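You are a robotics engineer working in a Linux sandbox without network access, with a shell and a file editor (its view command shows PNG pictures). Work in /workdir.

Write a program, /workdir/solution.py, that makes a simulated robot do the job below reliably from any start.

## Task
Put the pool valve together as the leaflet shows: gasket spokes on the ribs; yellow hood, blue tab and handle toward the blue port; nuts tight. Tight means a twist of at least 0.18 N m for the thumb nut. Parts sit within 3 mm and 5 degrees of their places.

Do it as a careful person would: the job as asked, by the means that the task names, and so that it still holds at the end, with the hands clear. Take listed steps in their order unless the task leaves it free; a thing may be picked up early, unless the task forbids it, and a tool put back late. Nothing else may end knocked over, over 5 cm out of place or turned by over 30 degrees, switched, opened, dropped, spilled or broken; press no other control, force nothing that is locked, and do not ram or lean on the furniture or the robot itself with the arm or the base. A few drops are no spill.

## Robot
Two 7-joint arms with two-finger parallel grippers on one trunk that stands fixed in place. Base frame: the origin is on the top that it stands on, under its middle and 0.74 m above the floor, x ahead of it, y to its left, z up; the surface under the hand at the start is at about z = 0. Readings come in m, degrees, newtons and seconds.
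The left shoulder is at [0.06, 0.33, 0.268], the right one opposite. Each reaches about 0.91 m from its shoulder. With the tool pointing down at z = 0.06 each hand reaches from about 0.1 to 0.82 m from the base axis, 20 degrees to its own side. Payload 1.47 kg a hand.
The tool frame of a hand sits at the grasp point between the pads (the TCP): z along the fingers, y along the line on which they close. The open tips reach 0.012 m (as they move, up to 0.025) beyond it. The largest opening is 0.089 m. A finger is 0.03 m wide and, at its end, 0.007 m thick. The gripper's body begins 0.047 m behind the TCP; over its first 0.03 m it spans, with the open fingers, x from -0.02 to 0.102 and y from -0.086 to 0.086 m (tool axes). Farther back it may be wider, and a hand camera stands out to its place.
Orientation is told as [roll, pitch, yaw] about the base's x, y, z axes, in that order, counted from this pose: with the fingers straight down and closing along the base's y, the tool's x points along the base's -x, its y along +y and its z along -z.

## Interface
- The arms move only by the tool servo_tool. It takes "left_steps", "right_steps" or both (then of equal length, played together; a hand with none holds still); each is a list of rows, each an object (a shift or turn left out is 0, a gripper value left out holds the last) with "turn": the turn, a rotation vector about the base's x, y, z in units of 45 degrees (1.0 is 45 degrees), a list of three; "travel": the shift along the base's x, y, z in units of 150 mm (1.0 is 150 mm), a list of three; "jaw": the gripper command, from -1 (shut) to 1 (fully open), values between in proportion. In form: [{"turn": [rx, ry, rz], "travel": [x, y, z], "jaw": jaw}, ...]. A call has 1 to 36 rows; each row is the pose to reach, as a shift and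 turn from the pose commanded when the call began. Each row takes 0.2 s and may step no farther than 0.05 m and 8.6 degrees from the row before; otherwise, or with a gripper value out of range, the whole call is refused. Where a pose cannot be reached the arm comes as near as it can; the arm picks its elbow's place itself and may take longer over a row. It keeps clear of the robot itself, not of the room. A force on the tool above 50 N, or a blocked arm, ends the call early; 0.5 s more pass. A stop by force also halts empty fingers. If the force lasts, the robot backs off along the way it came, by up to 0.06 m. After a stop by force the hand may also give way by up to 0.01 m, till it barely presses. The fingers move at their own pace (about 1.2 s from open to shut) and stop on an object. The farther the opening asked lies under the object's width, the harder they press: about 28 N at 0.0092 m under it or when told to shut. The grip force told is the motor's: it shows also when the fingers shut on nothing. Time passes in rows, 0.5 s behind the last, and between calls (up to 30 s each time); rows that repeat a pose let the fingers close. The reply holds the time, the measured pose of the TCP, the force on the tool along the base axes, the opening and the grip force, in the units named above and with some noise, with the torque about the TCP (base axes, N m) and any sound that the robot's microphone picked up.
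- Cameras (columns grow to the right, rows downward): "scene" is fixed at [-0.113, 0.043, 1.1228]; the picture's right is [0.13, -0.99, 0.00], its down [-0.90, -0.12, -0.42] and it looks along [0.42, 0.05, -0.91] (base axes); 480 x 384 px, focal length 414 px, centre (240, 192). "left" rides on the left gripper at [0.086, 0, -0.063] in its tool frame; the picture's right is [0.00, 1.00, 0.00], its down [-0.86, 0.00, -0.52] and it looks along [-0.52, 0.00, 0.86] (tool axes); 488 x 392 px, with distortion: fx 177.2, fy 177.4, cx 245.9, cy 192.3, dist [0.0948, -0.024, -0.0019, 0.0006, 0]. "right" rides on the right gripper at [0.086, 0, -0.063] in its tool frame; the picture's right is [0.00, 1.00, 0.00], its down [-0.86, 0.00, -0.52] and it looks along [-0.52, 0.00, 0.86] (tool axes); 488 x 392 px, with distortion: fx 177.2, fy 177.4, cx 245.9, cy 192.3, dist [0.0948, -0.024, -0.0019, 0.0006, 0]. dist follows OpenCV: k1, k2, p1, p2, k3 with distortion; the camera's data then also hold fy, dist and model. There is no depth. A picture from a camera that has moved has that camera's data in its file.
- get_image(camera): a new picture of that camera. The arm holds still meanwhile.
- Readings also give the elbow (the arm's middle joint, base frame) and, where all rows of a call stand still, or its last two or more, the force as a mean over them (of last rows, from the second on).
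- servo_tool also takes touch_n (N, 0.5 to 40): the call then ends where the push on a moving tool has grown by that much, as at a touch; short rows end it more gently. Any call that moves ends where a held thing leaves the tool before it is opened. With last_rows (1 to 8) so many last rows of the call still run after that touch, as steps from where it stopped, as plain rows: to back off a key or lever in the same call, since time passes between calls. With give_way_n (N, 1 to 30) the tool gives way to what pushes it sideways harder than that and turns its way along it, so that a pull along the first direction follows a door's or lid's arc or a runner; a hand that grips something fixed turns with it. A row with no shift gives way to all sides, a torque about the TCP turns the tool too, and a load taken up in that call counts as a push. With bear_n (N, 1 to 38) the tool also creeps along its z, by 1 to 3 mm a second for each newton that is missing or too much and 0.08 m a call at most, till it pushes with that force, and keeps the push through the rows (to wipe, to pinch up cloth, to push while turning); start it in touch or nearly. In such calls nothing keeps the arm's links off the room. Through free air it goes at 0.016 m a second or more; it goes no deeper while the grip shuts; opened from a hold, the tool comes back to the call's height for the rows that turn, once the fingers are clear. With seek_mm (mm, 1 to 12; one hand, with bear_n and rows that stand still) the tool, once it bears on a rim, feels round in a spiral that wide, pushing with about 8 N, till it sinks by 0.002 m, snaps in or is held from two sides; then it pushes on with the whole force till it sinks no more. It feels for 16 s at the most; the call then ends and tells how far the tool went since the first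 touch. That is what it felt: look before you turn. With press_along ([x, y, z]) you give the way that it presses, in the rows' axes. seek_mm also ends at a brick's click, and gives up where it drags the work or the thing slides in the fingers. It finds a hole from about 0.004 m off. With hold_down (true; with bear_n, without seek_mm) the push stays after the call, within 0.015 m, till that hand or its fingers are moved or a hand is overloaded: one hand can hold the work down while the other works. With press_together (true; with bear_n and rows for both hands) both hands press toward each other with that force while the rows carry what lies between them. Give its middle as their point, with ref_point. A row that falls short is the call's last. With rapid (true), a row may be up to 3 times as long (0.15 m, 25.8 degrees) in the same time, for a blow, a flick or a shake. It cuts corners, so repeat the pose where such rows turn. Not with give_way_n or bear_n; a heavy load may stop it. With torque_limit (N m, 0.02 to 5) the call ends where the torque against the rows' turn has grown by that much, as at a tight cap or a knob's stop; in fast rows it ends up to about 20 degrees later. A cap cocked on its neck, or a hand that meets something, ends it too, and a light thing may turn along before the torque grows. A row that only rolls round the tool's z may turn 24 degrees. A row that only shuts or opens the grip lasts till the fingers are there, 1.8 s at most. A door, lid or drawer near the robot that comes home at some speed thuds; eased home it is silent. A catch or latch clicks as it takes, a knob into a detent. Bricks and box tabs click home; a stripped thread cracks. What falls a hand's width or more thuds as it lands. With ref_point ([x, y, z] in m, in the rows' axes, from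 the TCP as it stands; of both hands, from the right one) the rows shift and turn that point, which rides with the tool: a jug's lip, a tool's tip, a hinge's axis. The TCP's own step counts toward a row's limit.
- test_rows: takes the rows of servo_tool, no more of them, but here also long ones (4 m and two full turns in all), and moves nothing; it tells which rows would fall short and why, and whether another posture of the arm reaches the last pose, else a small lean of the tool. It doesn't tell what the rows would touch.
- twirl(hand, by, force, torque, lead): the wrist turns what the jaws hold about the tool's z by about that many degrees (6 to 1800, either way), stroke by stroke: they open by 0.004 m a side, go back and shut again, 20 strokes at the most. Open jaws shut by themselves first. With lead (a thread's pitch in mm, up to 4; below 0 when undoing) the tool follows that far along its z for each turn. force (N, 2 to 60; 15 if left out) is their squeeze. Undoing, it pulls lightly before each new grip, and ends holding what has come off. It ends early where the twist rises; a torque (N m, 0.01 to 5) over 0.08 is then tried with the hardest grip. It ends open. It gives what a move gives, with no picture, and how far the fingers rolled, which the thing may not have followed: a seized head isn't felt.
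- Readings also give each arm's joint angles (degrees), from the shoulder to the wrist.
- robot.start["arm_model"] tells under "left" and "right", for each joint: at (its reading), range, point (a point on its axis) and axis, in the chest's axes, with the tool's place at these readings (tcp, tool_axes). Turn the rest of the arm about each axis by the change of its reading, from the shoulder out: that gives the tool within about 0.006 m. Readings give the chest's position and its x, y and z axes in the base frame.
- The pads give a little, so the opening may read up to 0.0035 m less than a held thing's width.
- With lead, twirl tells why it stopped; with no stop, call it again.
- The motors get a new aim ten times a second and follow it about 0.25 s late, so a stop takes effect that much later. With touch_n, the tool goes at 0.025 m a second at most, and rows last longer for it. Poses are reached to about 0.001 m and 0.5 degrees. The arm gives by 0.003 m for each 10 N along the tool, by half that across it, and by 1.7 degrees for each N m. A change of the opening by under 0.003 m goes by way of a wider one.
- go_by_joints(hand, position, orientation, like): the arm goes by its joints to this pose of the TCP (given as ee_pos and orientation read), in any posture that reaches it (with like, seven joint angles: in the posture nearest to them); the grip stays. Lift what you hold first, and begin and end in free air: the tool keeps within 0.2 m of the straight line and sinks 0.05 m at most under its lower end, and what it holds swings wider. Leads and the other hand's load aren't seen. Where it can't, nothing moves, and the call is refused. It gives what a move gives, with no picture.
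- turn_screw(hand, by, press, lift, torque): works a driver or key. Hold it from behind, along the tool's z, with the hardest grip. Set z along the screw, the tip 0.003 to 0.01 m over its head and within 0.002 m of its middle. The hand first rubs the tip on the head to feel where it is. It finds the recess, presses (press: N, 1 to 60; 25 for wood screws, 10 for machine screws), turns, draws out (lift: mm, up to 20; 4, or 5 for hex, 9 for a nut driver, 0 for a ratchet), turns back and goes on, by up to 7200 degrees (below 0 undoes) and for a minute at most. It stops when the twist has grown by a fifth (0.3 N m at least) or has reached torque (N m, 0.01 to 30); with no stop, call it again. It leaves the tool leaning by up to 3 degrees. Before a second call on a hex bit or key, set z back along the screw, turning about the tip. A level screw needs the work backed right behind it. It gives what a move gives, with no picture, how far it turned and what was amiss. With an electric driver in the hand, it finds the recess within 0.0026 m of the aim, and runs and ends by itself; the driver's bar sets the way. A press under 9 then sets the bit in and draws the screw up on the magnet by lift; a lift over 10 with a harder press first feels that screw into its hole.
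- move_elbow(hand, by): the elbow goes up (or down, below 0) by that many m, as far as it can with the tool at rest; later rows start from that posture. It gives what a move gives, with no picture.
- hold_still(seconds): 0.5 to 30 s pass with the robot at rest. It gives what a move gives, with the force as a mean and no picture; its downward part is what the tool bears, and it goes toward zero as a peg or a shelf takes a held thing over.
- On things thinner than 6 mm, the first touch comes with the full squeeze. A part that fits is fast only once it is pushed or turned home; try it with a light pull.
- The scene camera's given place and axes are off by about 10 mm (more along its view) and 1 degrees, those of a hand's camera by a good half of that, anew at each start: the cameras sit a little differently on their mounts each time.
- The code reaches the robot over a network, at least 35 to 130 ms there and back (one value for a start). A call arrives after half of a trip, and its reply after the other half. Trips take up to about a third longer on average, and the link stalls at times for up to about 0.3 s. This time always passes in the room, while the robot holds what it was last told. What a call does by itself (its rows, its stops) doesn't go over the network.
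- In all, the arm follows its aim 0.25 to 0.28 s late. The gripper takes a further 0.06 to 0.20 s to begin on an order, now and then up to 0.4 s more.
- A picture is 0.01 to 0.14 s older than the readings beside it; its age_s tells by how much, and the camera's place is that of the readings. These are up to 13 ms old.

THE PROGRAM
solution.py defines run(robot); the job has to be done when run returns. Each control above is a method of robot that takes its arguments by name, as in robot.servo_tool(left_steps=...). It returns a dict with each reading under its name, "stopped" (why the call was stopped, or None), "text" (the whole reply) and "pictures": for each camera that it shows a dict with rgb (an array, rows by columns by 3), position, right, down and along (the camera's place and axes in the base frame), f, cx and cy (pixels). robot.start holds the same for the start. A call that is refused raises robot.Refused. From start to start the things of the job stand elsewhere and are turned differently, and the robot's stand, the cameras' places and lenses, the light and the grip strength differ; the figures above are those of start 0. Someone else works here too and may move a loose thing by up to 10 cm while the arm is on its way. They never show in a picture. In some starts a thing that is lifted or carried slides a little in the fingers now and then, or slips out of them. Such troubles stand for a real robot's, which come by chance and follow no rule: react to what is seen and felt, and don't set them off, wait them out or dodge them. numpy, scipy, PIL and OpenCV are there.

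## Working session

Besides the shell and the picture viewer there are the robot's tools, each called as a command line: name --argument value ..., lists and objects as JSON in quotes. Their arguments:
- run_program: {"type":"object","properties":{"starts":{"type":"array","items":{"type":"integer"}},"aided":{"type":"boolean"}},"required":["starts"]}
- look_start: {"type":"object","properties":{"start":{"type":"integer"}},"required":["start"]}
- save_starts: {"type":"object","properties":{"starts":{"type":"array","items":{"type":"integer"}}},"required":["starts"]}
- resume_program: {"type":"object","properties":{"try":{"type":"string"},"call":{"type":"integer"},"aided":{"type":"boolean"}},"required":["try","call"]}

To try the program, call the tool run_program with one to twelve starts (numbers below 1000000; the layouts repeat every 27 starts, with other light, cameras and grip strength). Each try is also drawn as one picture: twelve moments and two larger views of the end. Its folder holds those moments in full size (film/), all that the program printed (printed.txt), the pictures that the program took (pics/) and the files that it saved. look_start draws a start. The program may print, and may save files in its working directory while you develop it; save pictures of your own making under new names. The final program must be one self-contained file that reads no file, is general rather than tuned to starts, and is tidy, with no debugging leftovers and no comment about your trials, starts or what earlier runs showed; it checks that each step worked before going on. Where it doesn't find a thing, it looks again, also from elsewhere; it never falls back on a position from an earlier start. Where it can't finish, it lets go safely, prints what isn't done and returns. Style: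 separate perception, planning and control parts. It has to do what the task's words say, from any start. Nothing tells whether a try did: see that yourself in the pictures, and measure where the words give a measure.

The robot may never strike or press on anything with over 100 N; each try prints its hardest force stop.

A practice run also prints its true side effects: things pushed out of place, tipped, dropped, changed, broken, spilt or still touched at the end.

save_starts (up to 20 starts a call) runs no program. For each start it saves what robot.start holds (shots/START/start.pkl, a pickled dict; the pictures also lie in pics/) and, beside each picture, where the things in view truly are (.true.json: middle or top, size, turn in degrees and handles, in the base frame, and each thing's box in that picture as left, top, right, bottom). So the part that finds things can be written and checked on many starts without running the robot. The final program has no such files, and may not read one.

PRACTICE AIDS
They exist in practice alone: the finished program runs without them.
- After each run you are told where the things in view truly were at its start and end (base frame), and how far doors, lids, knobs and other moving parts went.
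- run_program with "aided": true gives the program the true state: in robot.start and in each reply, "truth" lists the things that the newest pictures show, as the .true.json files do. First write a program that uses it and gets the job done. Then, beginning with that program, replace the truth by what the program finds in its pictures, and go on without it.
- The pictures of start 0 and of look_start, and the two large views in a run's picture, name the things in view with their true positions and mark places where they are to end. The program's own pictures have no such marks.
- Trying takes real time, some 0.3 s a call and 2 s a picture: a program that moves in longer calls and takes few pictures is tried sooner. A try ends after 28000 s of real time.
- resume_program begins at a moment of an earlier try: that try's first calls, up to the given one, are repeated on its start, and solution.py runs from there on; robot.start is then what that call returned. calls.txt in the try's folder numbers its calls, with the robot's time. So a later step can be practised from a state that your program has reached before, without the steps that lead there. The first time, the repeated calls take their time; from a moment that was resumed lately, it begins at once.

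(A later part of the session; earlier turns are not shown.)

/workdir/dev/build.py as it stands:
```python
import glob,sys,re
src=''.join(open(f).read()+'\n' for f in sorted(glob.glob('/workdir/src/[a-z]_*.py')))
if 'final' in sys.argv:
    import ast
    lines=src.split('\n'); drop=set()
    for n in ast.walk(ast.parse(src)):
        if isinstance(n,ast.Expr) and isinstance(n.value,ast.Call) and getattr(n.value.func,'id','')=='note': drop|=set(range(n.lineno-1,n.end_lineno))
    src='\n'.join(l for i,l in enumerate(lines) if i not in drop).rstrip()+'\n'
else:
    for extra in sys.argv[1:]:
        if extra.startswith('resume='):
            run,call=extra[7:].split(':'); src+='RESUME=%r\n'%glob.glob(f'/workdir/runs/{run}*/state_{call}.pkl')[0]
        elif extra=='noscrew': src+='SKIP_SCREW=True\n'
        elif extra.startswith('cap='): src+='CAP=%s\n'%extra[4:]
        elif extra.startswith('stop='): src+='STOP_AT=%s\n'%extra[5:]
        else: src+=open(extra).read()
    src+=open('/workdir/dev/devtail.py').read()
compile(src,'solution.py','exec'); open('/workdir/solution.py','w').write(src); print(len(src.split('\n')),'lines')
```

```bash
cd /workdir && cat /tmp/cfg.py; cat dev/devtail.py; cat dev/show.sh; python3 dev/build.py cap=400 stop=5 /tmp/cfg.py dev/x_drop.py
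```

```text
DROPS=['gasket','rotor','cover']; COUNT=1; RADII=(0.0,0.09); SALT=0


# ---- development only ----
import pickle, time, traceback
_CLOCK = [0.0]; _STEP = [0.0]
def _ps(a):
    if isinstance(a, Pose): return '(%.1f %.1f %.1f y%.1f t%.1f)' % (*(a.p * 1e3), a.yaw, a.tilt)
    if isinstance(a, (float, np.floating)): return '%.4g' % a
    if isinstance(a, np.ndarray): return np.array2string(a, precision=4 if np.abs(a).max(initial=0) < 1 else 2, suppress_small=True, max_line_width=300)
    return str(a)
_TRUTH = []
def note(*a):
    extra = ''
    poses = [x for x in a if isinstance(x, Pose)]
    if len(a) > 1 and isinstance(a[1], str) and a[1] in KINDS and poses:
        mid = poses[0](KINDS[a[1]].shape.middle)
        c = [t for t in _TRUTH if t['name'].split()[-1] == a[1]]
        if c:
            t = min(c, key=lambda t: np.linalg.norm(t['centre'] - mid))
            extra = '| err %s true y%.0f t%.0f' % (np.round((mid - t['centre']) * 1e3, 1), t['yaw'], t['tilt'])
    print('%6.1f' % _CLOCK[0], *[_ps(x) for x in a], extra, file=_NOTES, flush=True)
_NOTES = open('notes.txt', 'w')
class _Recorder:
    def __init__(s, robot):
        s._r = robot; s.start = robot.start; s.Refused = robot.Refused; s._f = open('log.pkl', 'wb'); s._n = 0
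        _CLOCK[0] = _STEP[0] = robot.start['clock']
        pickle.dump(('start', {}, dict(robot.start)), s._f)
    def __getattr__(s, name):
        def call(**kw):
            s._n += 1
            if _CLOCK[0] - _STEP[0] > globals().get('CAP', 330): raise SystemError('step too long')
            try: r = getattr(s._r, name)(**kw)
            except s.Refused as e:
                pickle.dump((name, kw, 'REFUSED ' + str(e)), s._f); s._f.flush(); note('REFUSED', s._n, name, e); raise
            pickle.dump((name, kw, dict(r)), s._f); s._f.flush()
            _CLOCK[0] = r.get('clock', _CLOCK[0])
            if name == 'get_image':
                note('  picture', s._n, kw['camera'])
                t = r.get('truth') or []
                _TRUTH[:] = t.get('things', []) if isinstance(t, dict) else t
            elif r.get('stopped') or 'sound' in r.get('text', ''): note('   call', s._n, name, r.get('stopped'), [l for l in r['text'].split('\n') if 'sound' in l])
            return r
        return call
_run = run
def run(robot):
    t = time.time(); c = time.process_time()
    try: _run(_Recorder(robot))
    except Exception: print(traceback.format_exc()[-120:]); traceback.print_exc(file=_NOTES)
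    note('END real', time.time() - t, 'cpu', time.process_time() - c); print('END clock %.0f real %.0f' % (_CLOCK[0], time.time() - t))
def _save_state(F, name):
    sc = F.scene
    pickle.dump(dict(things=[(t.kind.name, t.pose.p, t.pose.R, t.placed) for t in sc.things], table=dict(vars(sc.table)),
                     cams=[(a.camera.mount.p, a.camera.mount.R, a.camera.table_tint) for a in F.place.arms],
                     model=F.robot.start['arm_model']), open(name, 'wb'))
def _load_state(F, name):
    S = pickle.load(open(name, 'rb')); sc = F.scene
    for n, p, R, placed in S['things']:
        t = Thing(KINDS[n], Pose(p, R)); t.placed = placed; sc.things.append(t)
    sc.table = Table.__new__(Table); vars(sc.table).update(S['table']); vars(sc.table).setdefault('clutter_distances', sc.table.rest_distances)
    sc.fence_in()
    for a, (p, R, tint) in zip(F.place.arms, S['cams']): a.camera.mount, a.camera.table_tint = Pose(p, R), tint
_advance = Fitter.advance
def _advance_saving(F, seat):
    if globals().get('RESUME') and not getattr(F, '_resumed', False):
        F._resumed = True
        for s in F.seats:
            near = [t for t in F.scene.all(s.kind.name) if t.placed and np.linalg.norm(t.pose.p - s.pose.p) < 0.01]
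            if near: s.part = near[0]
        seat.turns = 0; return
    index = F.seats.index(seat)
    if index >= globals().get('STOP_AT', 99): raise SystemError('stop')
    if seat.turns == 1: _save_state(F, 'state_%d.pkl' % F.robot._n); note('STEP', index, seat.kind.name, 'after call', F.robot._n); F._since = _CLOCK[0]
    _STEP[0] = getattr(F, '_since', 0) or F.robot.start['clock']
    _advance(F, seat)
Fitter.advance = _advance_saving
if globals().get('SKIP_SCREW'):
    _tighten = Fitter.tighten
    def _no_tighten(F, nut, seat):
        seat.skip = F.seats.index(seat) != 5 + int(abs(F.robot.start['left_ee_pos'][0]) * 1e4 + 0.5) % 4
        return min(F.arms, key=lambda a: np.linalg.norm(a.tool.p - seat.pose.p)) if seat.skip else _tighten(F, nut, seat)
    Fitter.tighten = _no_tighten
    _inspect = Workplace.inspect
    Workplace.inspect = lambda W, arm, thing, seat: getattr(seat, 'skip', False) or _inspect(W, arm, thing, seat)
if globals().get('RESUME'):
    _init = Fitter.__init__
    def _init2(F, robot):
        robot.start = dict(robot.start); robot.start.setdefault('arm_model', pickle.load(open(RESUME, 'rb'))['model'])
        robot._n = int(RESUME.split('_')[-1][:-4])
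        _init(F, robot); _load_state(F, RESUME)
    Fitter.__init__ = _init2; Workplace.survey = lambda s: None
#!/bin/bash
# show.sh RUN [from-pattern] : the notes, shortened
f=$(ls -d /workdir/runs/$1*/ | tail -1)notes.txt
sed -n "/${2:-STEP}/,\$p" $f | grep -v "picture\|stock\| call .*changed by as much" | sed -E 's/stopped in row [0-9]+ \([a-z]+ hand\): //; s/the force on the tool changed by as much as was asked/TOUCH/; s/; the commanded pose.*(got|one)//; s/ +/ /g; s/\[ /[/g; s/ None//' | grep -v "${3:-zzzz}" | cut -c1-${W:-230}
2435 lines
```

run_program --starts '[139,143,147,148,149,150,151,152,153,154,155,156]' --aided true

```text
start 139: the program ran to its end; ended at 377 s after 212 calls; force stops 0; side effects: none; picture: runs/034_start139/film.png
truly, at the start (base frame, m): spoked gasket middle [0.524, 0.625, 0.004], turned -18.0 degrees; valve rotor middle [0.392, 0.405, 0.053], turned 172.0 degrees; thrust washer middle [0.399, 0.53, 0.003], turned -70.0 degrees; valve spring middle [0.091, 0.43, 0.012], turned -18.0 degrees; valve cover middle [0.185, -0.007, 0.021], turned -63.0 degrees; valve handle middle [0.472, 0.215, 0.013], turned 108.0 degrees; handle pin middle [0.37, -0.038, 0.018], turned -120.0 degrees; thumb nut middle [0.29, -0.267, 0.009], turned -41.0 degrees; thumb nut middle [0.144, -0.192, 0.009], turned 107.0 degrees; thumb nut middle [0.32, -0.188, 0.009], turned 40.0 degrees; thumb nut middle [0.248, -0.168, 0.009], turned 127.0 degrees; handle rest middle [0.43, 0.076, 0.017], turned -90.0 degrees; pin holder middle [0.37, -0.038, 0.009], turned -120.0 degrees; leaflet middle [0.606, 0.254, 0.133], turned -84.0 degrees; rotor rest middle [0.29, 0.61, 0.011], turned -90.0 degrees; gasket rest middle [0.29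, 0.46, 0.006], turned -90.0 degrees
truly, at the end (base frame, m): spoked gasket middle [0.29, 0.25, 0.054], turned -90.0 degrees; valve rotor middle [0.291, 0.25, 0.097], turned -90.0 degrees; thrust washer middle [0.291, 0.249, 0.081], turned -116.0 degrees; valve spring middle [0.291, 0.249, 0.096], turned -106.0 degrees; valve cover middle [0.29, 0.241, 0.106], turned -90.0 degrees; valve handle middle [0.472, 0.215, 0.013], turned 108.0 degrees; handle pin middle [0.37, -0.038, 0.018], turned -120.0 degrees; thumb nut middle [0.29, -0.267, 0.009], turned -41.0 degrees; thumb nut middle [0.144, -0.192, 0.009], turned 107.0 degrees; thumb nut middle [0.32, -0.188, 0.009], turned 40.0 degrees; thumb nut middle [0.248, -0.168, 0.009], turned 127.0 degrees; handle rest middle [0.43, 0.076, 0.017], turned -90.0 degrees; gasket rest middle [0.29, 0.46, 0.006], turned -90.0 degrees; leaflet middle [0.606, 0.254, 0.133], turned -84.0 degrees; pin holder middle [0.37, -0.038, 0.009], turned -120.0 degrees
Setback: let go on purpose.
Stopped: stop. Not fitted: nut, nut, nut, nut, handle, pin.
END clock 377 real 593

start 143: the program ran to its end; ended at 707 s after 388 calls; force stops 0; side effects: none; picture: runs/034_start143/film.png
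truly, at the start (base frame, m): spoked gasket middle [0.345, 0.283, 0.016], turned 45.0 degrees; valve rotor middle [0.517, 0.468, 0.052], turned 72.0 degrees; thrust washer middle [0.236, 0.308, 0.003], turned 169.0 degrees; valve spring middle [0.474, 0.109, 0.012], turned -61.0 degrees; valve cover middle [0.337, -0.121, 0.021], turned 89.0 degrees; valve handle middle [0.52, -0.153, 0.013], turned 174.0 degrees; handle pin middle [0.485, -0.252, 0.018], turned -69.0 degrees; thumb nut middle [0.183, 0.131, 0.009], turned -76.0 degrees; thumb nut middle [0.562, -0.262, 0.009], turned -112.0 degrees; thumb nut middle [0.46, 0.03, 0.009], turned -96.0 degrees; thumb nut middle [0.142, -0.158, 0.009], turned 7.0 degrees; gasket rest middle [0.385, 0.296, 0.006], turned -72.0 degrees; handle rest middle [0.48, -0.074, 0.017], turned -90.0 degrees; pin holder middle [0.485, -0.252, 0.009], turned -69.0 degrees; leaflet middle [0.681, 0.11, 0.133], turned -91.0 degrees; rotor rest middle [0.34, 0.46, 0.011], turned -90.0 degrees
truly, at the end (base frame, m): valve rotor middle [0.34, 0.1, 0.097], turned -90.0 degrees; valve cover middle [0.339, 0.091, 0.106], turned -90.0 degrees; valve handle middle [0.52, -0.153, 0.013], turned 174.0 degrees; handle pin middle [0.485, -0.252, 0.018], turned -69.0 degrees; thumb nut middle [0.183, 0.131, 0.009], turned -76.0 degrees; thumb nut middle [0.562, -0.262, 0.009], turned -112.0 degrees; thumb nut middle [0.46, 0.03, 0.009], turned -96.0 degrees; thumb nut middle [0.142, -0.158, 0.009], turned 7.0 degrees; gasket rest middle [0.385, 0.296, 0.006], turned -72.0 degrees; handle rest middle [0.48, -0.074, 0.017], turned -90.0 degrees; leaflet middle [0.683, 0.109, 0.133], turned -90.0 degrees
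Setback: the gasket slipped out of the fingers.
Setback: let go on purpose.
Setback: the rotor did not go in.
Setback: the washer slipped out of the fingers.
Stopped: stop. Not fitted: nut, nut, nut, nut, handle, pin.
END clock 707 real 1010

start 147: the program ran to its end; ended at 366 s after 220 calls; force stops 0; side effects: none; picture: runs/034_start147/film.png
truly, at the start (base frame, m): spoked gasket middle [0.493, 0.212, 0.004], turned -122.0 degrees; valve rotor middle [0.476, 0.406, 0.052], turned 142.0 degrees; thrust washer middle [0.201, 0.303, 0.003], turned -122.0 degrees; valve spring middle [0.139, 0.201, 0.012], turned 43.0 degrees; valve cover middle [0.243, -0.147, 0.021], turned 27.0 degrees; valve handle middle [0.541, -0.16, 0.013], turned 179.0 degrees; handle pin middle [0.492, -0.241, 0.018], turned -106.0 degrees; thumb nut middle [0.271, -0.414, 0.009], turned -31.0 degrees; thumb nut middle [0.374, -0.298, 0.009], turned 87.0 degrees; thumb nut middle [0.428, 0.039, 0.009], turned 96.0 degrees; thumb nut middle [0.274, -0.341, 0.009], turned 6.0 degrees; leaflet middle [0.694, 0.103, 0.133], turned -91.0 degrees; handle rest middle [0.48, -0.074, 0.017], turned -90.0 degrees; pin holder middle [0.492, -0.241, 0.009], turned -106.0 degrees
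truly, at the end (base frame, m): valve rotor middle [0.341, 0.1, 0.097], turned -90.0 degrees; valve cover middle [0.341, 0.091, 0.106], turned -90.0 degrees; valve handle middle [0.541, -0.16, 0.013], turned 179.0 degrees; handle pin middle [0.492, -0.241, 0.018], turned -106.0 degrees; thumb nut middle [0.271, -0.414, 0.009], turned -31.0 degrees; thumb nut middle [0.374, -0.298, 0.009], turned 87.0 degrees; thumb nut middle [0.428, 0.039, 0.009], turned 96.0 degrees; thumb nut middle [0.274, -0.341, 0.009], turned 6.0 degrees; gasket rest middle [0.34, 0.31, 0.006], turned -90.0 degrees; handle rest middle [0.48, -0.074, 0.017], turned -90.0 degrees; leaflet middle [0.694, 0.103, 0.133], turned -91.0 degrees
Setback: the washer slipped out of the fingers.
Setback: let go on purpose.
Stopped: stop. Not fitted: nut, nut, nut, nut, handle, pin.
END clock 366 real 536

start 148: the program ran to its end; ended at 356 s after 199 calls; force stops 0; side effects: none; picture: runs/034_start148/film.png
truly, at the start (base frame, m): spoked gasket middle [0.289, 0.389, 0.013], turned -63.0 degrees; valve rotor middle [0.51, 0.52, 0.052], turned 1.0 degrees; thrust washer middle [0.535, 0.067, 0.003], turned 176.0 degrees; valve spring middle [0.445, 0.348, 0.012], turned 46.0 degrees; valve cover middle [0.193, -0.056, 0.021], turned -152.0 degrees; valve handle middle [0.382, -0.222, 0.013], turned -84.0 degrees; handle pin middle [0.531, -0.164, 0.018], turned -75.0 degrees; thumb nut middle [0.466, -0.263, 0.009], turned 7.0 degrees; thumb nut middle [0.407, -0.349, 0.009], turned -22.0 degrees; thumb nut middle [0.258, -0.257, 0.009], turned -80.0 degrees; thumb nut middle [0.308, -0.276, 0.009], turned 152.0 degrees; handle rest middle [0.48, 0.026, 0.017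], turned -90.0 degrees; pin holder middle [0.531, -0.164, 0.009], turned -75.0 degrees; leaflet middle [0.679, 0.2, 0.133], turned -90.0 degrees; gasket rest middle [0.34, 0.41, 0.006], turned -90.0 degrees
truly, at the end (base frame, m): valve rotor middle [0.34, 0.2, 0.097], turned -90.0 degrees; valve cover middle [0.34, 0.192, 0.106], turned -90.0 degrees; valve handle middle [0.382, -0.222, 0.013], turned -84.0 degrees; handle pin middle [0.531, -0.164, 0.018], turned -75.0 degrees; thumb nut middle [0.466, -0.263, 0.009], turned 7.0 degrees; thumb nut middle [0.407, -0.349, 0.009], turned -22.0 degrees; thumb nut middle [0.258, -0.257, 0.009], turned -80.0 degrees; thumb nut middle [0.308, -0.276, 0.009], turned 152.0 degrees; gasket rest middle [0.34, 0.41, 0.006], turned -90.0 degrees; handle rest middle [0.48, 0.026, 0.017], turned -90.0 degrees; leaflet middle [0.679, 0.2, 0.133], turned -90.0 degrees
Setback: let go on purpose.
Stopped: stop. Not fitted: nut, nut, nut, nut, handle, pin.
END clock 356 real 549

start 149: the program ran to its end; ended at 441 s after 251 calls; force stops 0; side effects: none; picture: runs/034_start149/film.png
truly, at the start (base frame, m): spoked gasket middle [0.372, 0.414, 0.016], turned 161.0 degrees; valve rotor middle [0.544, 0.548, 0.052], turned 92.0 degrees; thrust washer middle [0.214, 0.267, 0.003], turned -146.0 degrees; valve spring middle [0.5, 0.381, 0.012], turned -162.0 degrees; valve cover middle [0.203, -0.023, 0.021], turned 105.0 degrees; valve handle middle [0.482, 0.171, 0.013], turned 62.0 degrees; handle pin middle [0.38, -0.11, 0.018], turned -103.0 degrees; thumb nut middle [0.457, -0.09, 0.009], turned 132.0 degrees; thumb nut middle [0.164, -0.261, 0.009], turned 77.0 degrees; thumb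 nut middle [0.191, -0.182, 0.009], turned -35.0 degrees; thumb nut middle [0.351, -0.263, 0.009], turned 30.0 degrees; pin holder middle [0.38, -0.11, 0.009], turned -103.0 degrees; handle rest middle [0.48, 0.026, 0.017], turned -90.0 degrees; leaflet middle [0.683, 0.215, 0.133], turned -89.0 degrees; gasket rest middle [0.34, 0.41, 0.006], turned -90.0 degrees
truly, at the end (base frame, m): valve rotor middle [0.34, 0.199, 0.097], turned -90.0 degrees; valve cover middle [0.341, 0.191, 0.106], turned -90.0 degrees; valve handle middle [0.482, 0.171, 0.013], turned 62.0 degrees; handle pin middle [0.38, -0.11, 0.018], turned -103.0 degrees; thumb nut middle [0.457, -0.09, 0.009], turned 132.0 degrees; thumb nut middle [0.164, -0.261, 0.009], turned 77.0 degrees; thumb nut middle [0.191, -0.182, 0.009], turned -35.0 degrees; thumb nut middle [0.351, -0.263, 0.009], turned 30.0 degrees; gasket rest middle [0.34, 0.41, 0.006], turned -90.0 degrees; handle rest middle [0.48, 0.026, 0.017], turned -90.0 degrees; leaflet middle [0.685, 0.215, 0.133], turned -89.0 degrees; pin holder middle [0.38, -0.11, 0.009], turned -103.0 degrees
Setback: let go on purpose.
Setback: the rotor slipped out of the fingers.
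Setback: the fingers missed the washer.
Stopped: stop. Not fitted: nut, nut, nut, nut, handle, pin.
END clock 440 real 663

start 150: the program ran to its end; ended at 358 s after 202 calls; force stops 0; side effects: none; picture: runs/034_start150/film.png
truly, at the start (base frame, m): spoked gasket middle [0.484, 0.267, 0.008], turned -38.0 degrees; valve rotor middle [0.235, 0.575, 0.052], turned -90.0 degrees; thrust washer middle [0.437, 0.255, 0.003], turned 42.0 degrees; valve spring middle [0.477, 0.471, 0.012], turned 47.0 degrees; valve cover middle [0.335, -0.135, 0.021], turned 90.0 degrees; valve handle middle [0.573, -0.214, 0.013], turned -111.0 degrees; handle pin middle [0.395, -0.297, 0.018], turned -109.0 degrees; thumb nut middle [0.441, -0.01, 0.009], turned 174.0 degrees; thumb nut middle [0.403, -0.389, 0.009], turned -66.0 degrees; thumb nut middle [0.166, -0.329, 0.009], turned -104.0 degrees; thumb nut middle [0.2, -0.012, 0.009], turned 89.0 degrees; handle rest middle [0.48, -0.074, 0.017], turned -90.0 degrees; pin holder middle [0.395, -0.297, 0.009], turned -109.0 degrees; gasket rest middle [0.34, 0.31, 0.006], turned -90.0 degrees; leaflet middle [0.685, 0.09, 0.133], turned -91.0 degrees
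truly, at the end (base frame, m): valve rotor middle [0.34, 0.1, 0.097], turned -90.0 degrees; valve cover middle [0.339, 0.092, 0.106], turned -90.0 degrees; valve handle middle [0.573, -0.214, 0.013], turned -111.0 degrees; handle pin middle [0.395, -0.297, 0.018], turned -109.0 degrees; thumb nut middle [0.441, -0.01, 0.009], turned 174.0 degrees; thumb nut middle [0.403, -0.389, 0.009], turned -66.0 degrees; thumb nut middle [0.166, -0.329, 0.009], turned -104.0 degrees; thumb nut middle [0.2, -0.012, 0.009], turned 89.0 degrees; handle rest middle [0.48, -0.074, 0.017], turned -90.0 degrees; gasket rest middle [0.34, 0.31, 0.006], turned -90.0 degrees; leaflet middle [0.685, 0.09, 0.133], turned -91.0 degrees
Setback: the rotor did not go in.
Setback: let go on purpose.
Stopped: stop. Not fitted: nut, nut, nut, nut, handle, pin.
END clock 358 real 551

start 151: the program ran to its end; ended at 328 s after 191 calls; force stops 0; side effects: none; picture: runs/034_start151/film.png
truly, at the start (base frame, m): spoked gasket middle [0.473, 0.28, 0.004], turned 88.0 degrees; valve rotor middle [0.343, 0.556, 0.052], turned 110.0 degrees; thrust washer middle [0.484, 0.116, 0.003], turned -38.0 degrees; valve spring middle [0.537, 0.434, 0.012], turned 43.0 degrees; valve cover middle [0.31, -0.089, 0.021], turned 67.0 degrees; valve handle middle [0.486, -0.063, 0.03], turned -76.0 degrees; handle pin middle [0.442, -0.265, 0.018], turned -71.0 degrees; thumb nut middle [0.26, -0.451, 0.009], turned -18.0 degrees; thumb nut middle [0.359, -0.381, 0.009], turned 111.0 degrees; thumb nut middle [0.644, -0.156, 0.009], turned 166.0 degrees; thumb nut middle [0.218, -0.295, 0.009], turned -117.0 degrees; pin holder middle [0.442, -0.265, 0.009], turned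 -71.0 degrees; handle rest middle [0.476, -0.019, 0.017], turned -76.0 degrees; leaflet middle [0.665, 0.108, 0.133], turned -85.0 degrees; gasket rest middle [0.34, 0.31, 0.006], turned -90.0 degrees
truly, at the end (base frame, m): valve rotor middle [0.341, 0.1, 0.097], turned -90.0 degrees; valve cover middle [0.34, 0.092, 0.106], turned -90.0 degrees; valve handle middle [0.486, -0.063, 0.03], turned -76.0 degrees; handle pin middle [0.442, -0.265, 0.018], turned -71.0 degrees; thumb nut middle [0.26, -0.451, 0.009], turned -18.0 degrees; thumb nut middle [0.359, -0.381, 0.009], turned 111.0 degrees; thumb nut middle [0.644, -0.156, 0.009], turned 166.0 degrees; thumb nut middle [0.218, -0.295, 0.009], turned -117.0 degrees; handle rest middle [0.476, -0.019, 0.017], turned -76.0 degrees; gasket rest middle [0.34, 0.31, 0.006], turned -90.0 degrees; leaflet middle [0.665, 0.108, 0.133], turned -85.0 degrees
Setback: let go on purpose.
Stopped: stop. Not fitted: nut, nut, nut, nut, handle, pin.
END clock 328 real 503

start 152: the program ran to its end; ended at 517 s after 279 calls; force stops 0; side effects: none; picture: runs/034_start152/film.png
truly, at the start (base frame, m): spoked gasket middle [0.489, 0.346, 0.004], turned 0.0 degrees; valve rotor middle [0.261, 0.58, 0.052], turned -146.0 degrees; thrust washer middle [0.473, 0.514, 0.003], turned 67.0 degrees; valve spring middle [0.49, 0.19, 0.012], turned -68.0 degrees; valve cover middle [0.288, -0.043, 0.021], turned 74.0 degrees; valve handle middle [0.559, 0.049, 0.013], turned 93.0 degrees; handle pin middle [0.556, -0.15, 0.018], turned -69.0 degrees; thumb nut middle [0.217, 0.189, 0.009], turned -170.0 degrees; thumb nut middle [0.158, -0.251, 0.009], turned 103.0 degrees; thumb nut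 middle [0.484, 0.105, 0.009], turned 68.0 degrees; thumb nut middle [0.567, -0.069, 0.009], turned 167.0 degrees; handle rest middle [0.48, 0.026, 0.017], turned -90.0 degrees; gasket rest middle [0.34, 0.41, 0.006], turned -90.0 degrees; leaflet middle [0.682, 0.19, 0.133], turned -89.0 degrees; pin holder middle [0.556, -0.15, 0.009], turned -69.0 degrees
truly, at the end (base frame, m): spoked gasket middle [0.34, 0.2, 0.054], turned -90.0 degrees; valve rotor middle [0.34, 0.2, 0.097], turned -90.0 degrees; thrust washer middle [0.34, 0.201, 0.081], turned 23.0 degrees; valve spring middle [0.341, 0.201, 0.096], turned -22.0 degrees; valve cover middle [0.341, 0.193, 0.106], turned -90.0 degrees; valve handle middle [0.559, 0.049, 0.013], turned 93.0 degrees; thumb nut middle [0.217, 0.189, 0.009], turned -170.0 degrees; thumb nut middle [0.158, -0.251, 0.009], turned 103.0 degrees; thumb nut middle [0.484, 0.105, 0.009], turned 68.0 degrees; handle rest middle [0.48, 0.026, 0.017], turned -90.0 degrees; gasket rest middle [0.34, 0.41, 0.006], turned -90.0 degrees; leaflet middle [0.682, 0.19, 0.133], turned -89.0 degrees
Setback: let go on purpose.
Stopped: stop. Not fitted: nut, nut, nut, nut, handle, pin.
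END clock 517 real 794

start 153: the program ran to its end; ended at 417 s after 240 calls; force stops 0; side effects: none; picture: runs/034_start153/film.png
truly, at the start (base frame, m): spoked gasket middle [0.441, 0.271, 0.011], turned 17.0 degrees; valve rotor middle [0.236, 0.476, 0.054], turned -64.0 degrees; thrust washer middle [0.448, 0.226, 0.016], turned 107.0 degrees; valve spring middle [0.19, 0.175, 0.012], turned -93.0 degrees; valve cover middle [0.271, -0.325, 0.021], turned -24.0 degrees; valve handle middle [0.368, -0.096, 0.03], turned -88.0 degrees; handle pin middle [0.449, -0.247, 0.018], turned -126.0 degrees; thumb nut middle [0.45, -0.16, 0.009], turned -13.0 degrees; thumb nut middle [0.492, -0.069, 0.009], turned -94.0 degrees; thumb nut middle [0.15, -0.101, 0.009], turned 99.0 degrees; thumb nut middle [0.543, -0.383, 0.009], turned 156.0 degrees; pin holder middle [0.449, -0.247, 0.009], turned -126.0 degrees; handle rest middle [0.367, -0.05, 0.017], turned -88.0 degrees; leaflet middle [0.672, 0.116, 0.133], turned -89.0 degrees; gasket rest middle [0.34, 0.31, 0.006], turned -90.0 degrees
truly, at the end (base frame, m): spoked gasket middle [0.341, 0.1, 0.054], turned -90.0 degrees; valve rotor middle [0.34, 0.101, 0.097], turned -90.0 degrees; valve spring middle [0.19, 0.175, 0.012], turned -93.0 degrees; valve cover middle [0.271, -0.325, 0.021], turned -24.0 degrees; valve handle middle [0.368, -0.096, 0.03], turned -88.0 degrees; handle pin middle [0.449, -0.247, 0.018], turned -126.0 degrees; thumb nut middle [0.45, -0.16, 0.009], turned -13.0 degrees; thumb nut middle [0.492, -0.069, 0.009], turned -94.0 degrees; thumb nut middle [0.15, -0.101, 0.009], turned 99.0 degrees; thumb nut middle [0.543, -0.383, 0.009],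 turned 156.0 degrees; handle rest middle [0.367, -0.05, 0.017], turned -88.0 degrees; gasket rest middle [0.34, 0.31, 0.006], turned -90.0 degrees; leaflet middle [0.672, 0.116, 0.133], turned -89.0 degrees
Setback: the fingers missed the washer.
Setback: let go on purpose.
Setback: the washer is not where it was seen.
Stopped: the washer is nowhere to be seen. Not fitted: washer, spring, cover, nut, nut, nut, nut, handle, pin.
END clock 417 real 550

start 154: the program ran to its end; ended at 481 s after 271 calls; force stops 0; side effects: none; picture: runs/034_start154/film.png
truly, at the start (base frame, m): spoked gasket middle [0.431, 0.304, 0.004], turned 66.0 degrees; valve rotor middle [0.238, 0.606, 0.052], turned 91.0 degrees; thrust washer middle [0.466, 0.057, 0.003], turned -141.0 degrees; valve spring middle [0.557, 0.411, 0.012], turned 41.0 degrees; valve cover middle [0.215, -0.082, 0.021], turned 92.0 degrees; valve handle middle [0.521, -0.13, 0.013], turned -45.0 degrees; handle pin middle [0.372, -0.204, 0.018], turned -101.0 degrees; thumb nut middle [0.157, 0.072, 0.009], turned 172.0 degrees; thumb nut middle [0.281, -0.217, 0.009], turned -39.0 degrees; thumb nut middle [0.286, -0.271, 0.009], turned 103.0 degrees; thumb nut middle [0.434, -0.292, 0.009], turned -9.0 degrees; leaflet middle [0.631, 0.143, 0.133], turned -88.0 degrees; handle rest middle [0.43, -0.024, 0.017], turned -90.0 degrees; pin holder middle [0.372, -0.204, 0.009], turned -101.0 degrees
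truly, at the end (base frame, m): valve rotor middle [0.29, 0.15, 0.097], turned -90.0 degrees; valve cover middle [0.291, 0.142, 0.106], turned -90.0 degrees; valve handle middle [0.521, -0.13, 0.013], turned -45.0 degrees; handle pin middle [0.372, -0.204, 0.018], turned -101.0 degrees; thumb nut middle [0.157, 0.072, 0.009], turned 172.0 degrees; thumb nut middle [0.281, -0.217, 0.009], turned -39.0 degrees; thumb nut middle [0.286, -0.271, 0.009], turned 103.0 degrees; thumb nut middle [0.434, -0.292, 0.009], turned -9.0 degrees; handle rest middle [0.43, -0.024, 0.017], turned -90.0 degrees; gasket rest middle [0.29, 0.36, 0.006], turned -90.0 degrees; leaflet middle [0.631, 0.143, 0.133], turned -88.0 degrees
Setback: let go on purpose.
Setback: the washer slipped out of the fingers.
Stopped: stop. Not fitted: nut, nut, nut, nut, handle, pin.
END clock 481 real 682

start 155: the program ran to its end; ended at 711 s after 378 calls; force stops 0; side effects: none; picture: runs/034_start155/film.png
truly, at the start (base frame, m): spoked gasket middle [0.444, 0.313, 0.004], turned -89.0 degrees; valve rotor middle [0.227, 0.399, 0.052], turned -169.0 degrees; thrust washer middle [0.238, 0.253, 0.003], turned 125.0 degrees; valve spring middle [0.464, 0.43, 0.012], turned -68.0 degrees; valve cover middle [0.211, 0.037, 0.021], turned 65.0 degrees; valve handle middle [0.643, -0.171, 0.013], turned 123.0 degrees; handle pin middle [0.512, -0.093, 0.018], turned -111.0 degrees; thumb nut middle [0.413, -0.082, 0.009], turned 63.0 degrees; thumb nut middle [0.399, -0.307, 0.009], turned 147.0 degrees; thumb nut middle [0.274, -0.161, 0.009], turned -128.0 degrees; thumb nut middle [0.13, -0.221, 0.009], turned -55.0 degrees; leaflet middle [0.634, 0.227,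 0.133], turned -88.0 degrees; pin holder middle [0.512, -0.093, 0.009], turned -111.0 degrees; handle rest middle [0.48, 0.026, 0.017], turned -90.0 degrees; gasket rest middle [0.34, 0.41, 0.006], turned -90.0 degrees; rotor rest middle [0.34, 0.56, 0.011], turned -90.0 degrees
truly, at the end (base frame, m): valve rotor middle [0.34, 0.2, 0.097], turned -90.0 degrees; thrust washer middle [0.34, 0.2, 0.081], turned -162.0 degrees; valve spring middle [0.34, 0.2, 0.096], turned -113.0 degrees; valve cover middle [0.219, -0.005, 0.021], turned -70.0 degrees; valve handle middle [0.643, -0.171, 0.013], turned 123.0 degrees; handle pin middle [0.512, -0.093, 0.018], turned -111.0 degrees; thumb nut middle [0.413, -0.082, 0.009], turned 63.0 degrees; thumb nut middle [0.399, -0.307, 0.009], turned 147.0 degrees; thumb nut middle [0.274, -0.161, 0.009], turned -128.0 degrees; thumb nut middle [0.13, -0.221, 0.009], turned -55.0 degrees; rotor rest middle [0.34, 0.56, 0.011], turned -90.0 degrees; gasket rest middle [0.34, 0.41, 0.006], turned -90.0 degrees
Setback: the fingers missed the washer.
Setback: let go on purpose.
Setback: the fingers missed the cover.
Setback: the cover is not where it was seen.
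Stopped: step too long. Not fitted: cover, nut, nut, nut, nut, handle, pin.
The left hand could not be taken clear: step too long.
END clock 711 real 909

start 156: the program ran to its end; ended at 419 s after 241 calls; force stops 0; side effects: none; picture: runs/034_start156/film.png
truly, at the start (base frame, m): spoked gasket middle [0.282, 0.331, 0.016], turned -35.0 degrees; valve rotor middle [0.421, 0.562, 0.052], turned -127.0 degrees; thrust washer middle [0.108, 0.118, 0.003], turned 86.0 degrees; valve spring middle [0.423, 0.33, 0.012], turned 24.0 degrees; valve cover middle [0.295, -0.047, 0.021], turned 94.0 degrees; valve handle middle [0.484, -0.132, 0.013], turned 175.0 degrees; handle pin middle [0.418, -0.217, 0.018], turned -107.0 degrees; thumb nut middle [0.166, -0.151, 0.009], turned -172.0 degrees; thumb nut middle [0.396, -0.288, 0.009], turned -121.0 degrees; thumb nut middle [0.427, 0.157, 0.009], turned 118.0 degrees; thumb nut middle [0.22, -0.303, 0.009], turned 19.0 degrees; pin holder middle [0.418, -0.217, 0.009], turned -107.0 degrees; handle rest middle [0.43, -0.024, 0.017], turned -90.0 degrees; leaflet middle [0.61, 0.193, 0.133], turned -98.0 degrees
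truly, at the end (base frame, m): valve rotor middle [0.29, 0.15, 0.097], turned -90.0 degrees; valve cover middle [0.29, 0.141, 0.106], turned -89.0 degrees; valve handle middle [0.484, -0.132, 0.013], turned 175.0 degrees; handle pin middle [0.418, -0.217, 0.018], turned -107.0 degrees; thumb nut middle [0.166, -0.151, 0.009], turned -172.0 degrees; thumb nut middle [0.396, -0.288, 0.009], turned -121.0 degrees; thumb nut middle [0.427, 0.157, 0.009], turned 118.0 degrees; thumb nut middle [0.22, -0.303, 0.009], turned 19.0 degrees; handle rest middle [0.43, -0.024, 0.017], turned -90.0 degrees; gasket rest middle [0.285, 0.376, 0.006], turned -98.0 degrees; leaflet middle [0.61, 0.193, 0.133], turned -98.0 degrees
Setback: let go on purpose.
Setback: the fingers missed the washer.
Setback: the washer is not where it was seen.
Setback: the left arm has no clear way.
Setback: the left arm has no clear way.
Stopped: stop. Not fitted: nut, nut, nut, nut, handle, pin.
END clock 419 real 649
```

```bash
cd /workdir; W=200 dev/show.sh 034_start153 "STEP" "travel" | head -90
```

```text
 69.0 STEP 0 gasket after call 42 
 69.0 choose washer (447.7 225.2 14.4 y-0.0 t0.4) table 1.539 left (450.0 223.7 41.8 y-29.9 t173.0) | err [-0.3 -0.8 1.4] true y107 t7
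 101.0 track washer 0.6778 (448.3 225.4 14.4 y1.3 t3.2) 2 | err [0.5 -0.7 1.3] true y107 t7
 106.9 settled [-0.0002 -0. 0.0005] [0.1054 0.026 -0.0998] 
 108.0 at grip [0.0787 0.9299 -0.3195] 
 109.7 clasp washer 0.0003 0.034 [-0.25 -0.15 0.7 ] 
 113.1 SETBACK the fingers missed the washer 
 116.1 choose washer (448.3 225.4 14.4 y0.0 t3.2) table 2.389 left (451.1 222.5 41.6 y-60.3 t170.4) | err [0.5 -0.7 1.3] true y107 t7
 125.7 track washer 0.3979 (450.1 246.8 3.8 y-4.4 t10.2) 2 | err [-3.4 10.9 -10.2] true y105 t26
 125.7 choose gasket (441.2 272.2 11.4 y17.2 t6.4) to_seat 1.574 left (450.7 300.5 37.7 y77.0 t173.6) | err [0.6 -0.9 4.3] true y19 t7
 137.2 track gasket 0.8611 (441.0 273.5 6.5 y18.8 t6.6) 2 | err [0.5 0.5 -0.5] true y19 t7
 143.4 settled [0.0001 0.0001 0.0007] [-0.2473 0.1605 -0.2739] 
 144.5 at grip [0.02 -0.09 -1.26] 
 145.7 clasp gasket 0.0068 0.0071 [-0.2 0.15 0.22] 
 150.8 FAULT drop gasket (358.4 120.1 144.7 y-73.4 t1.2) 0.03174 | err [-82.6 -153. 137.7] true y19 t7
 152.0 SETBACK let go on purpose 
 163.4 find gasket [0.3584 0.12 0.1487] 0.9288 (360.1 119.8 95.6 y-134.2 t156.1) | err [0.3 -0.1 0.9] true y-72 t24
 163.4 choose gasket (362.4 122.0 88.3 y-134.2 t23.9) to_seat 2.139 right (335.8 94.9 100.0 y45.8 t156.1) | err [0.3 -0.1 0.9] true y-72 t24
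 179.1 track gasket 0.8782 (362.5 122.1 87.3 y-134.1 t23.6) 2 | err [0.3 0. -0. ] true y-72 t24
 184.6 settled [0.0004 0.0004 -0.0002] [-0.2501 -0.0224 0.0729] 
 185.7 at grip [0.22 -0.04 2.14] 
 187.1 clasp gasket 0.0068 0.0071 [0.21 0.09 0. ] 
 192.2 before gasket (339.6 100.0 117.7 y-149.9 t0.3) | err [-0.4 0. -0.3] true y-90 t0
 192.2 regard gasket (339.8 100.2 117.6 y-149.8 t0.1) 0.4829 | err [-0.2 0.2 -0.4] true y-90 t0
 192.2 loose gasket (339.8 100.2 117.6 y-149.8 t0.1) 0.4828 | err [-0.2 0.2 -0.4] true y-90 t0
 192.2 final gasket (339.8 100.2 117.6 y-149.8 t0.1) | err [-0.2 0.2 -0.4] true y-90 t0
 197.4 settled [0.001 0.0002 0.0001] [-0.2159 0.2283 -0.0764] 
 197.4 insert [0.87 0.09 43.91] [-0.2159 0.2283 -0.0764] [-0.3 0.1 -0.5] 
 197.4 insert [0.87 0.09 43.91] [-0.2159 0.2283 -0.0764] [-0.3 0.1 -0.5] 
 197.4 insert [0.87 0.09 43.91] [-0.2159 0.2283 -0.0764] [-0.3 0.1 -0.5] 
 202.7 insert [0.9441 0.1367 -0.6891] [-0.2161 0.2281 0.0236] [0.3 0. 1.7] TOUCH 
 209.2 INSPECT gasket 0.8707 (340.8 100.0 50.7 y-149.8 t0.2) [1.03 0.25] 1 | err [-0.2 -0.1 0.7] true y-90 t0
 209.2 STEP 1 rotor after call 113 
 209.2 choose rotor (245.3 469.2 20.2 y-62.5 t19.5) to_seat 2.685 left (217.2 483.9 109.6 y117.5 t160.5) | err [-1.7 -1.1 1.1] true y-64 t19
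 222.6 track rotor 0.9073 (246.7 469.8 18.7 y-64.0 t19.5) 2 | err [-0.3 -0.5 -0.5] true y-64 t19
 229.8 settled [-0. 0. -0.0009] [0.0881 0.4261 -0.0372] 
 230.9 at grip [-0.6864 -0.0284 0.0433] 
 232.5 clasp rotor 0.0079 0.0076 [0.16 0.03 -0.09] 
 238.8 before rotor (338.8 100.4 121.6 y-89.8 t0.2) | err [-0.2 -0.4 0.6] true y-90 t0
 238.8 regard rotor (338.8 101.1 119.6 y-89.9 t0.5) 0.431 | err [-0.3 0.4 -1.4] true y-90 t0
 238.8 loose rotor (338.8 101.1 119.5 y-89.9 t0.5) 0.4376 | err [-0.3 0.4 -1.5] true y-90 t0
 238.8 final rotor (338.8 101.1 119.6 y-89.9 t0.5) | err [-0.3 0.4 -1.4] true y-90 t0
 242.2 settled [-0.0002 -0.0001 -0.0004] [-0.0445 0.3684 -0.0863] 
 242.2 insert [-0.81 -0.13 35.58] [-0.0445 0.3684 -0.0863] [-0.4 -0.8 -1.4] 
 242.2 insert [-0.81 -0.13 35.58] [-0.0445 0.3684 -0.0863] [-0.4 -0.8 -1.4] 
 242.2 insert [-0.81 -0.13 35.58] [-0.0445 0.3684 -0.0863] [-0.4 -0.8 -1.4] 
 247.7 insert [-0.0113 0.2742 -0.4157] [-0.0445 0.3684 -0.0863] [-0.7 0.6 1.3] TOUCH 
 253.2 INSPECT rotor 0.8792 (340.4 100.2 58.8 y-90.1 t0.3) [1.29 0.42] 1 | err [0.3 -0.9 -1.2] true y-90 t0
 253.2 STEP 2 washer after call 142 
 253.2 choose washer (450.1 246.8 3.8 y0.0 t10.2) to_seat 1.396 left (454.6 247.6 29.1 y-10.1 t169.8) | err [153.6 147.9 -24.2] true y-102 t100
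 267.5 track washer 0.1393 (449.0 246.6 3.4 y-8.2 t17.9) 4 | err [152.9 147.8 -24.7] true y-102 t100
 267.5 SETBACK the washer is not where it was seen 
 279.3 find washer [0.4506 0.2469 0.0068] 0 
 290.3 find washer [0.3401 0.1 -0. ] 0 
 299.6 find washer [0.45 0.328 0. ] 0 
 310.6 find washer [0.45 0.1 0. ] 0 
 317.9 find washer [0.2 0.328 0. ] 0 
 329.4 find washer [0.2 0.1 0. ] 0 
 339.3 find washer [0.45 0.556 0. ] 0 
 351.6 find washer [0.45 -0.128 0. ] 0.178 (282.3 -289.2 10.0 y-0.1 t0.1) | err [-14.7 -388.2 -18. ] true y-102 t100
 365.7 find washer [0.2 0.556 0. ] 0 
 381.0 find washer [0.2 -0.128 0. ] 0.1544 (278.1 -285.3 9.7 y0.6 t0.5) | err [-18.9 -384.3 -18.3] true y-102 t100
 393.2 find washer [0.45 -0.356 0. ] 0.1412 (245.0 -376.1 10.3 y0.0 t0.3) | err [-52. -475.1 -17.7] true y-102 t100
 401.5 find washer [0.2 -0.356 0. ] 0.1408 (302.0 -350.9 10.8 y-1.6 t0.3) | err [5. -449.9 -17.2] true y-102 t100
 414.4 find washer [0.349 0.1001 0.0528] 0 (292.3 161.0 105.4 y-0.3 t0.7) | err [-4.7 62. 77.4] true y-102 t100
 414.4 Traceback (most recent call last):
 File "solution.py", line 2310, in run
 fitter.assemble()
 ~~~~~~~~~~~~~~~^^
 File "solution.py", line 2283, in assemble
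 self.advance(seat)
 ~~~~~~~~~~~~^^^^^^
 File "solution.py", line 2418, in _advance_saving
 _advance(F, seat)
 ~~~~~~~~^^^^^^^^^
 File "solution.py", line 2257, in advance
 self.recover()
 ~~~~~~~~~~~~^^
 File "solution.py", line 2242, in recover
 self.place.find(thing.kind.name, [thing.middle])
 ~~~~~~~~~~~~~~~^^^^^^^^^^^^^^^^^^^^^^^^^^^^^^^^^
 File "solution.py", line 1900, in find
 raise Unfinished(f"the {name} is nowhere to be seen")
<run_path>.Unfinished: the washer is nowhere to be seen
 
 416.6 END real 550.3 cpu 40.99 
```

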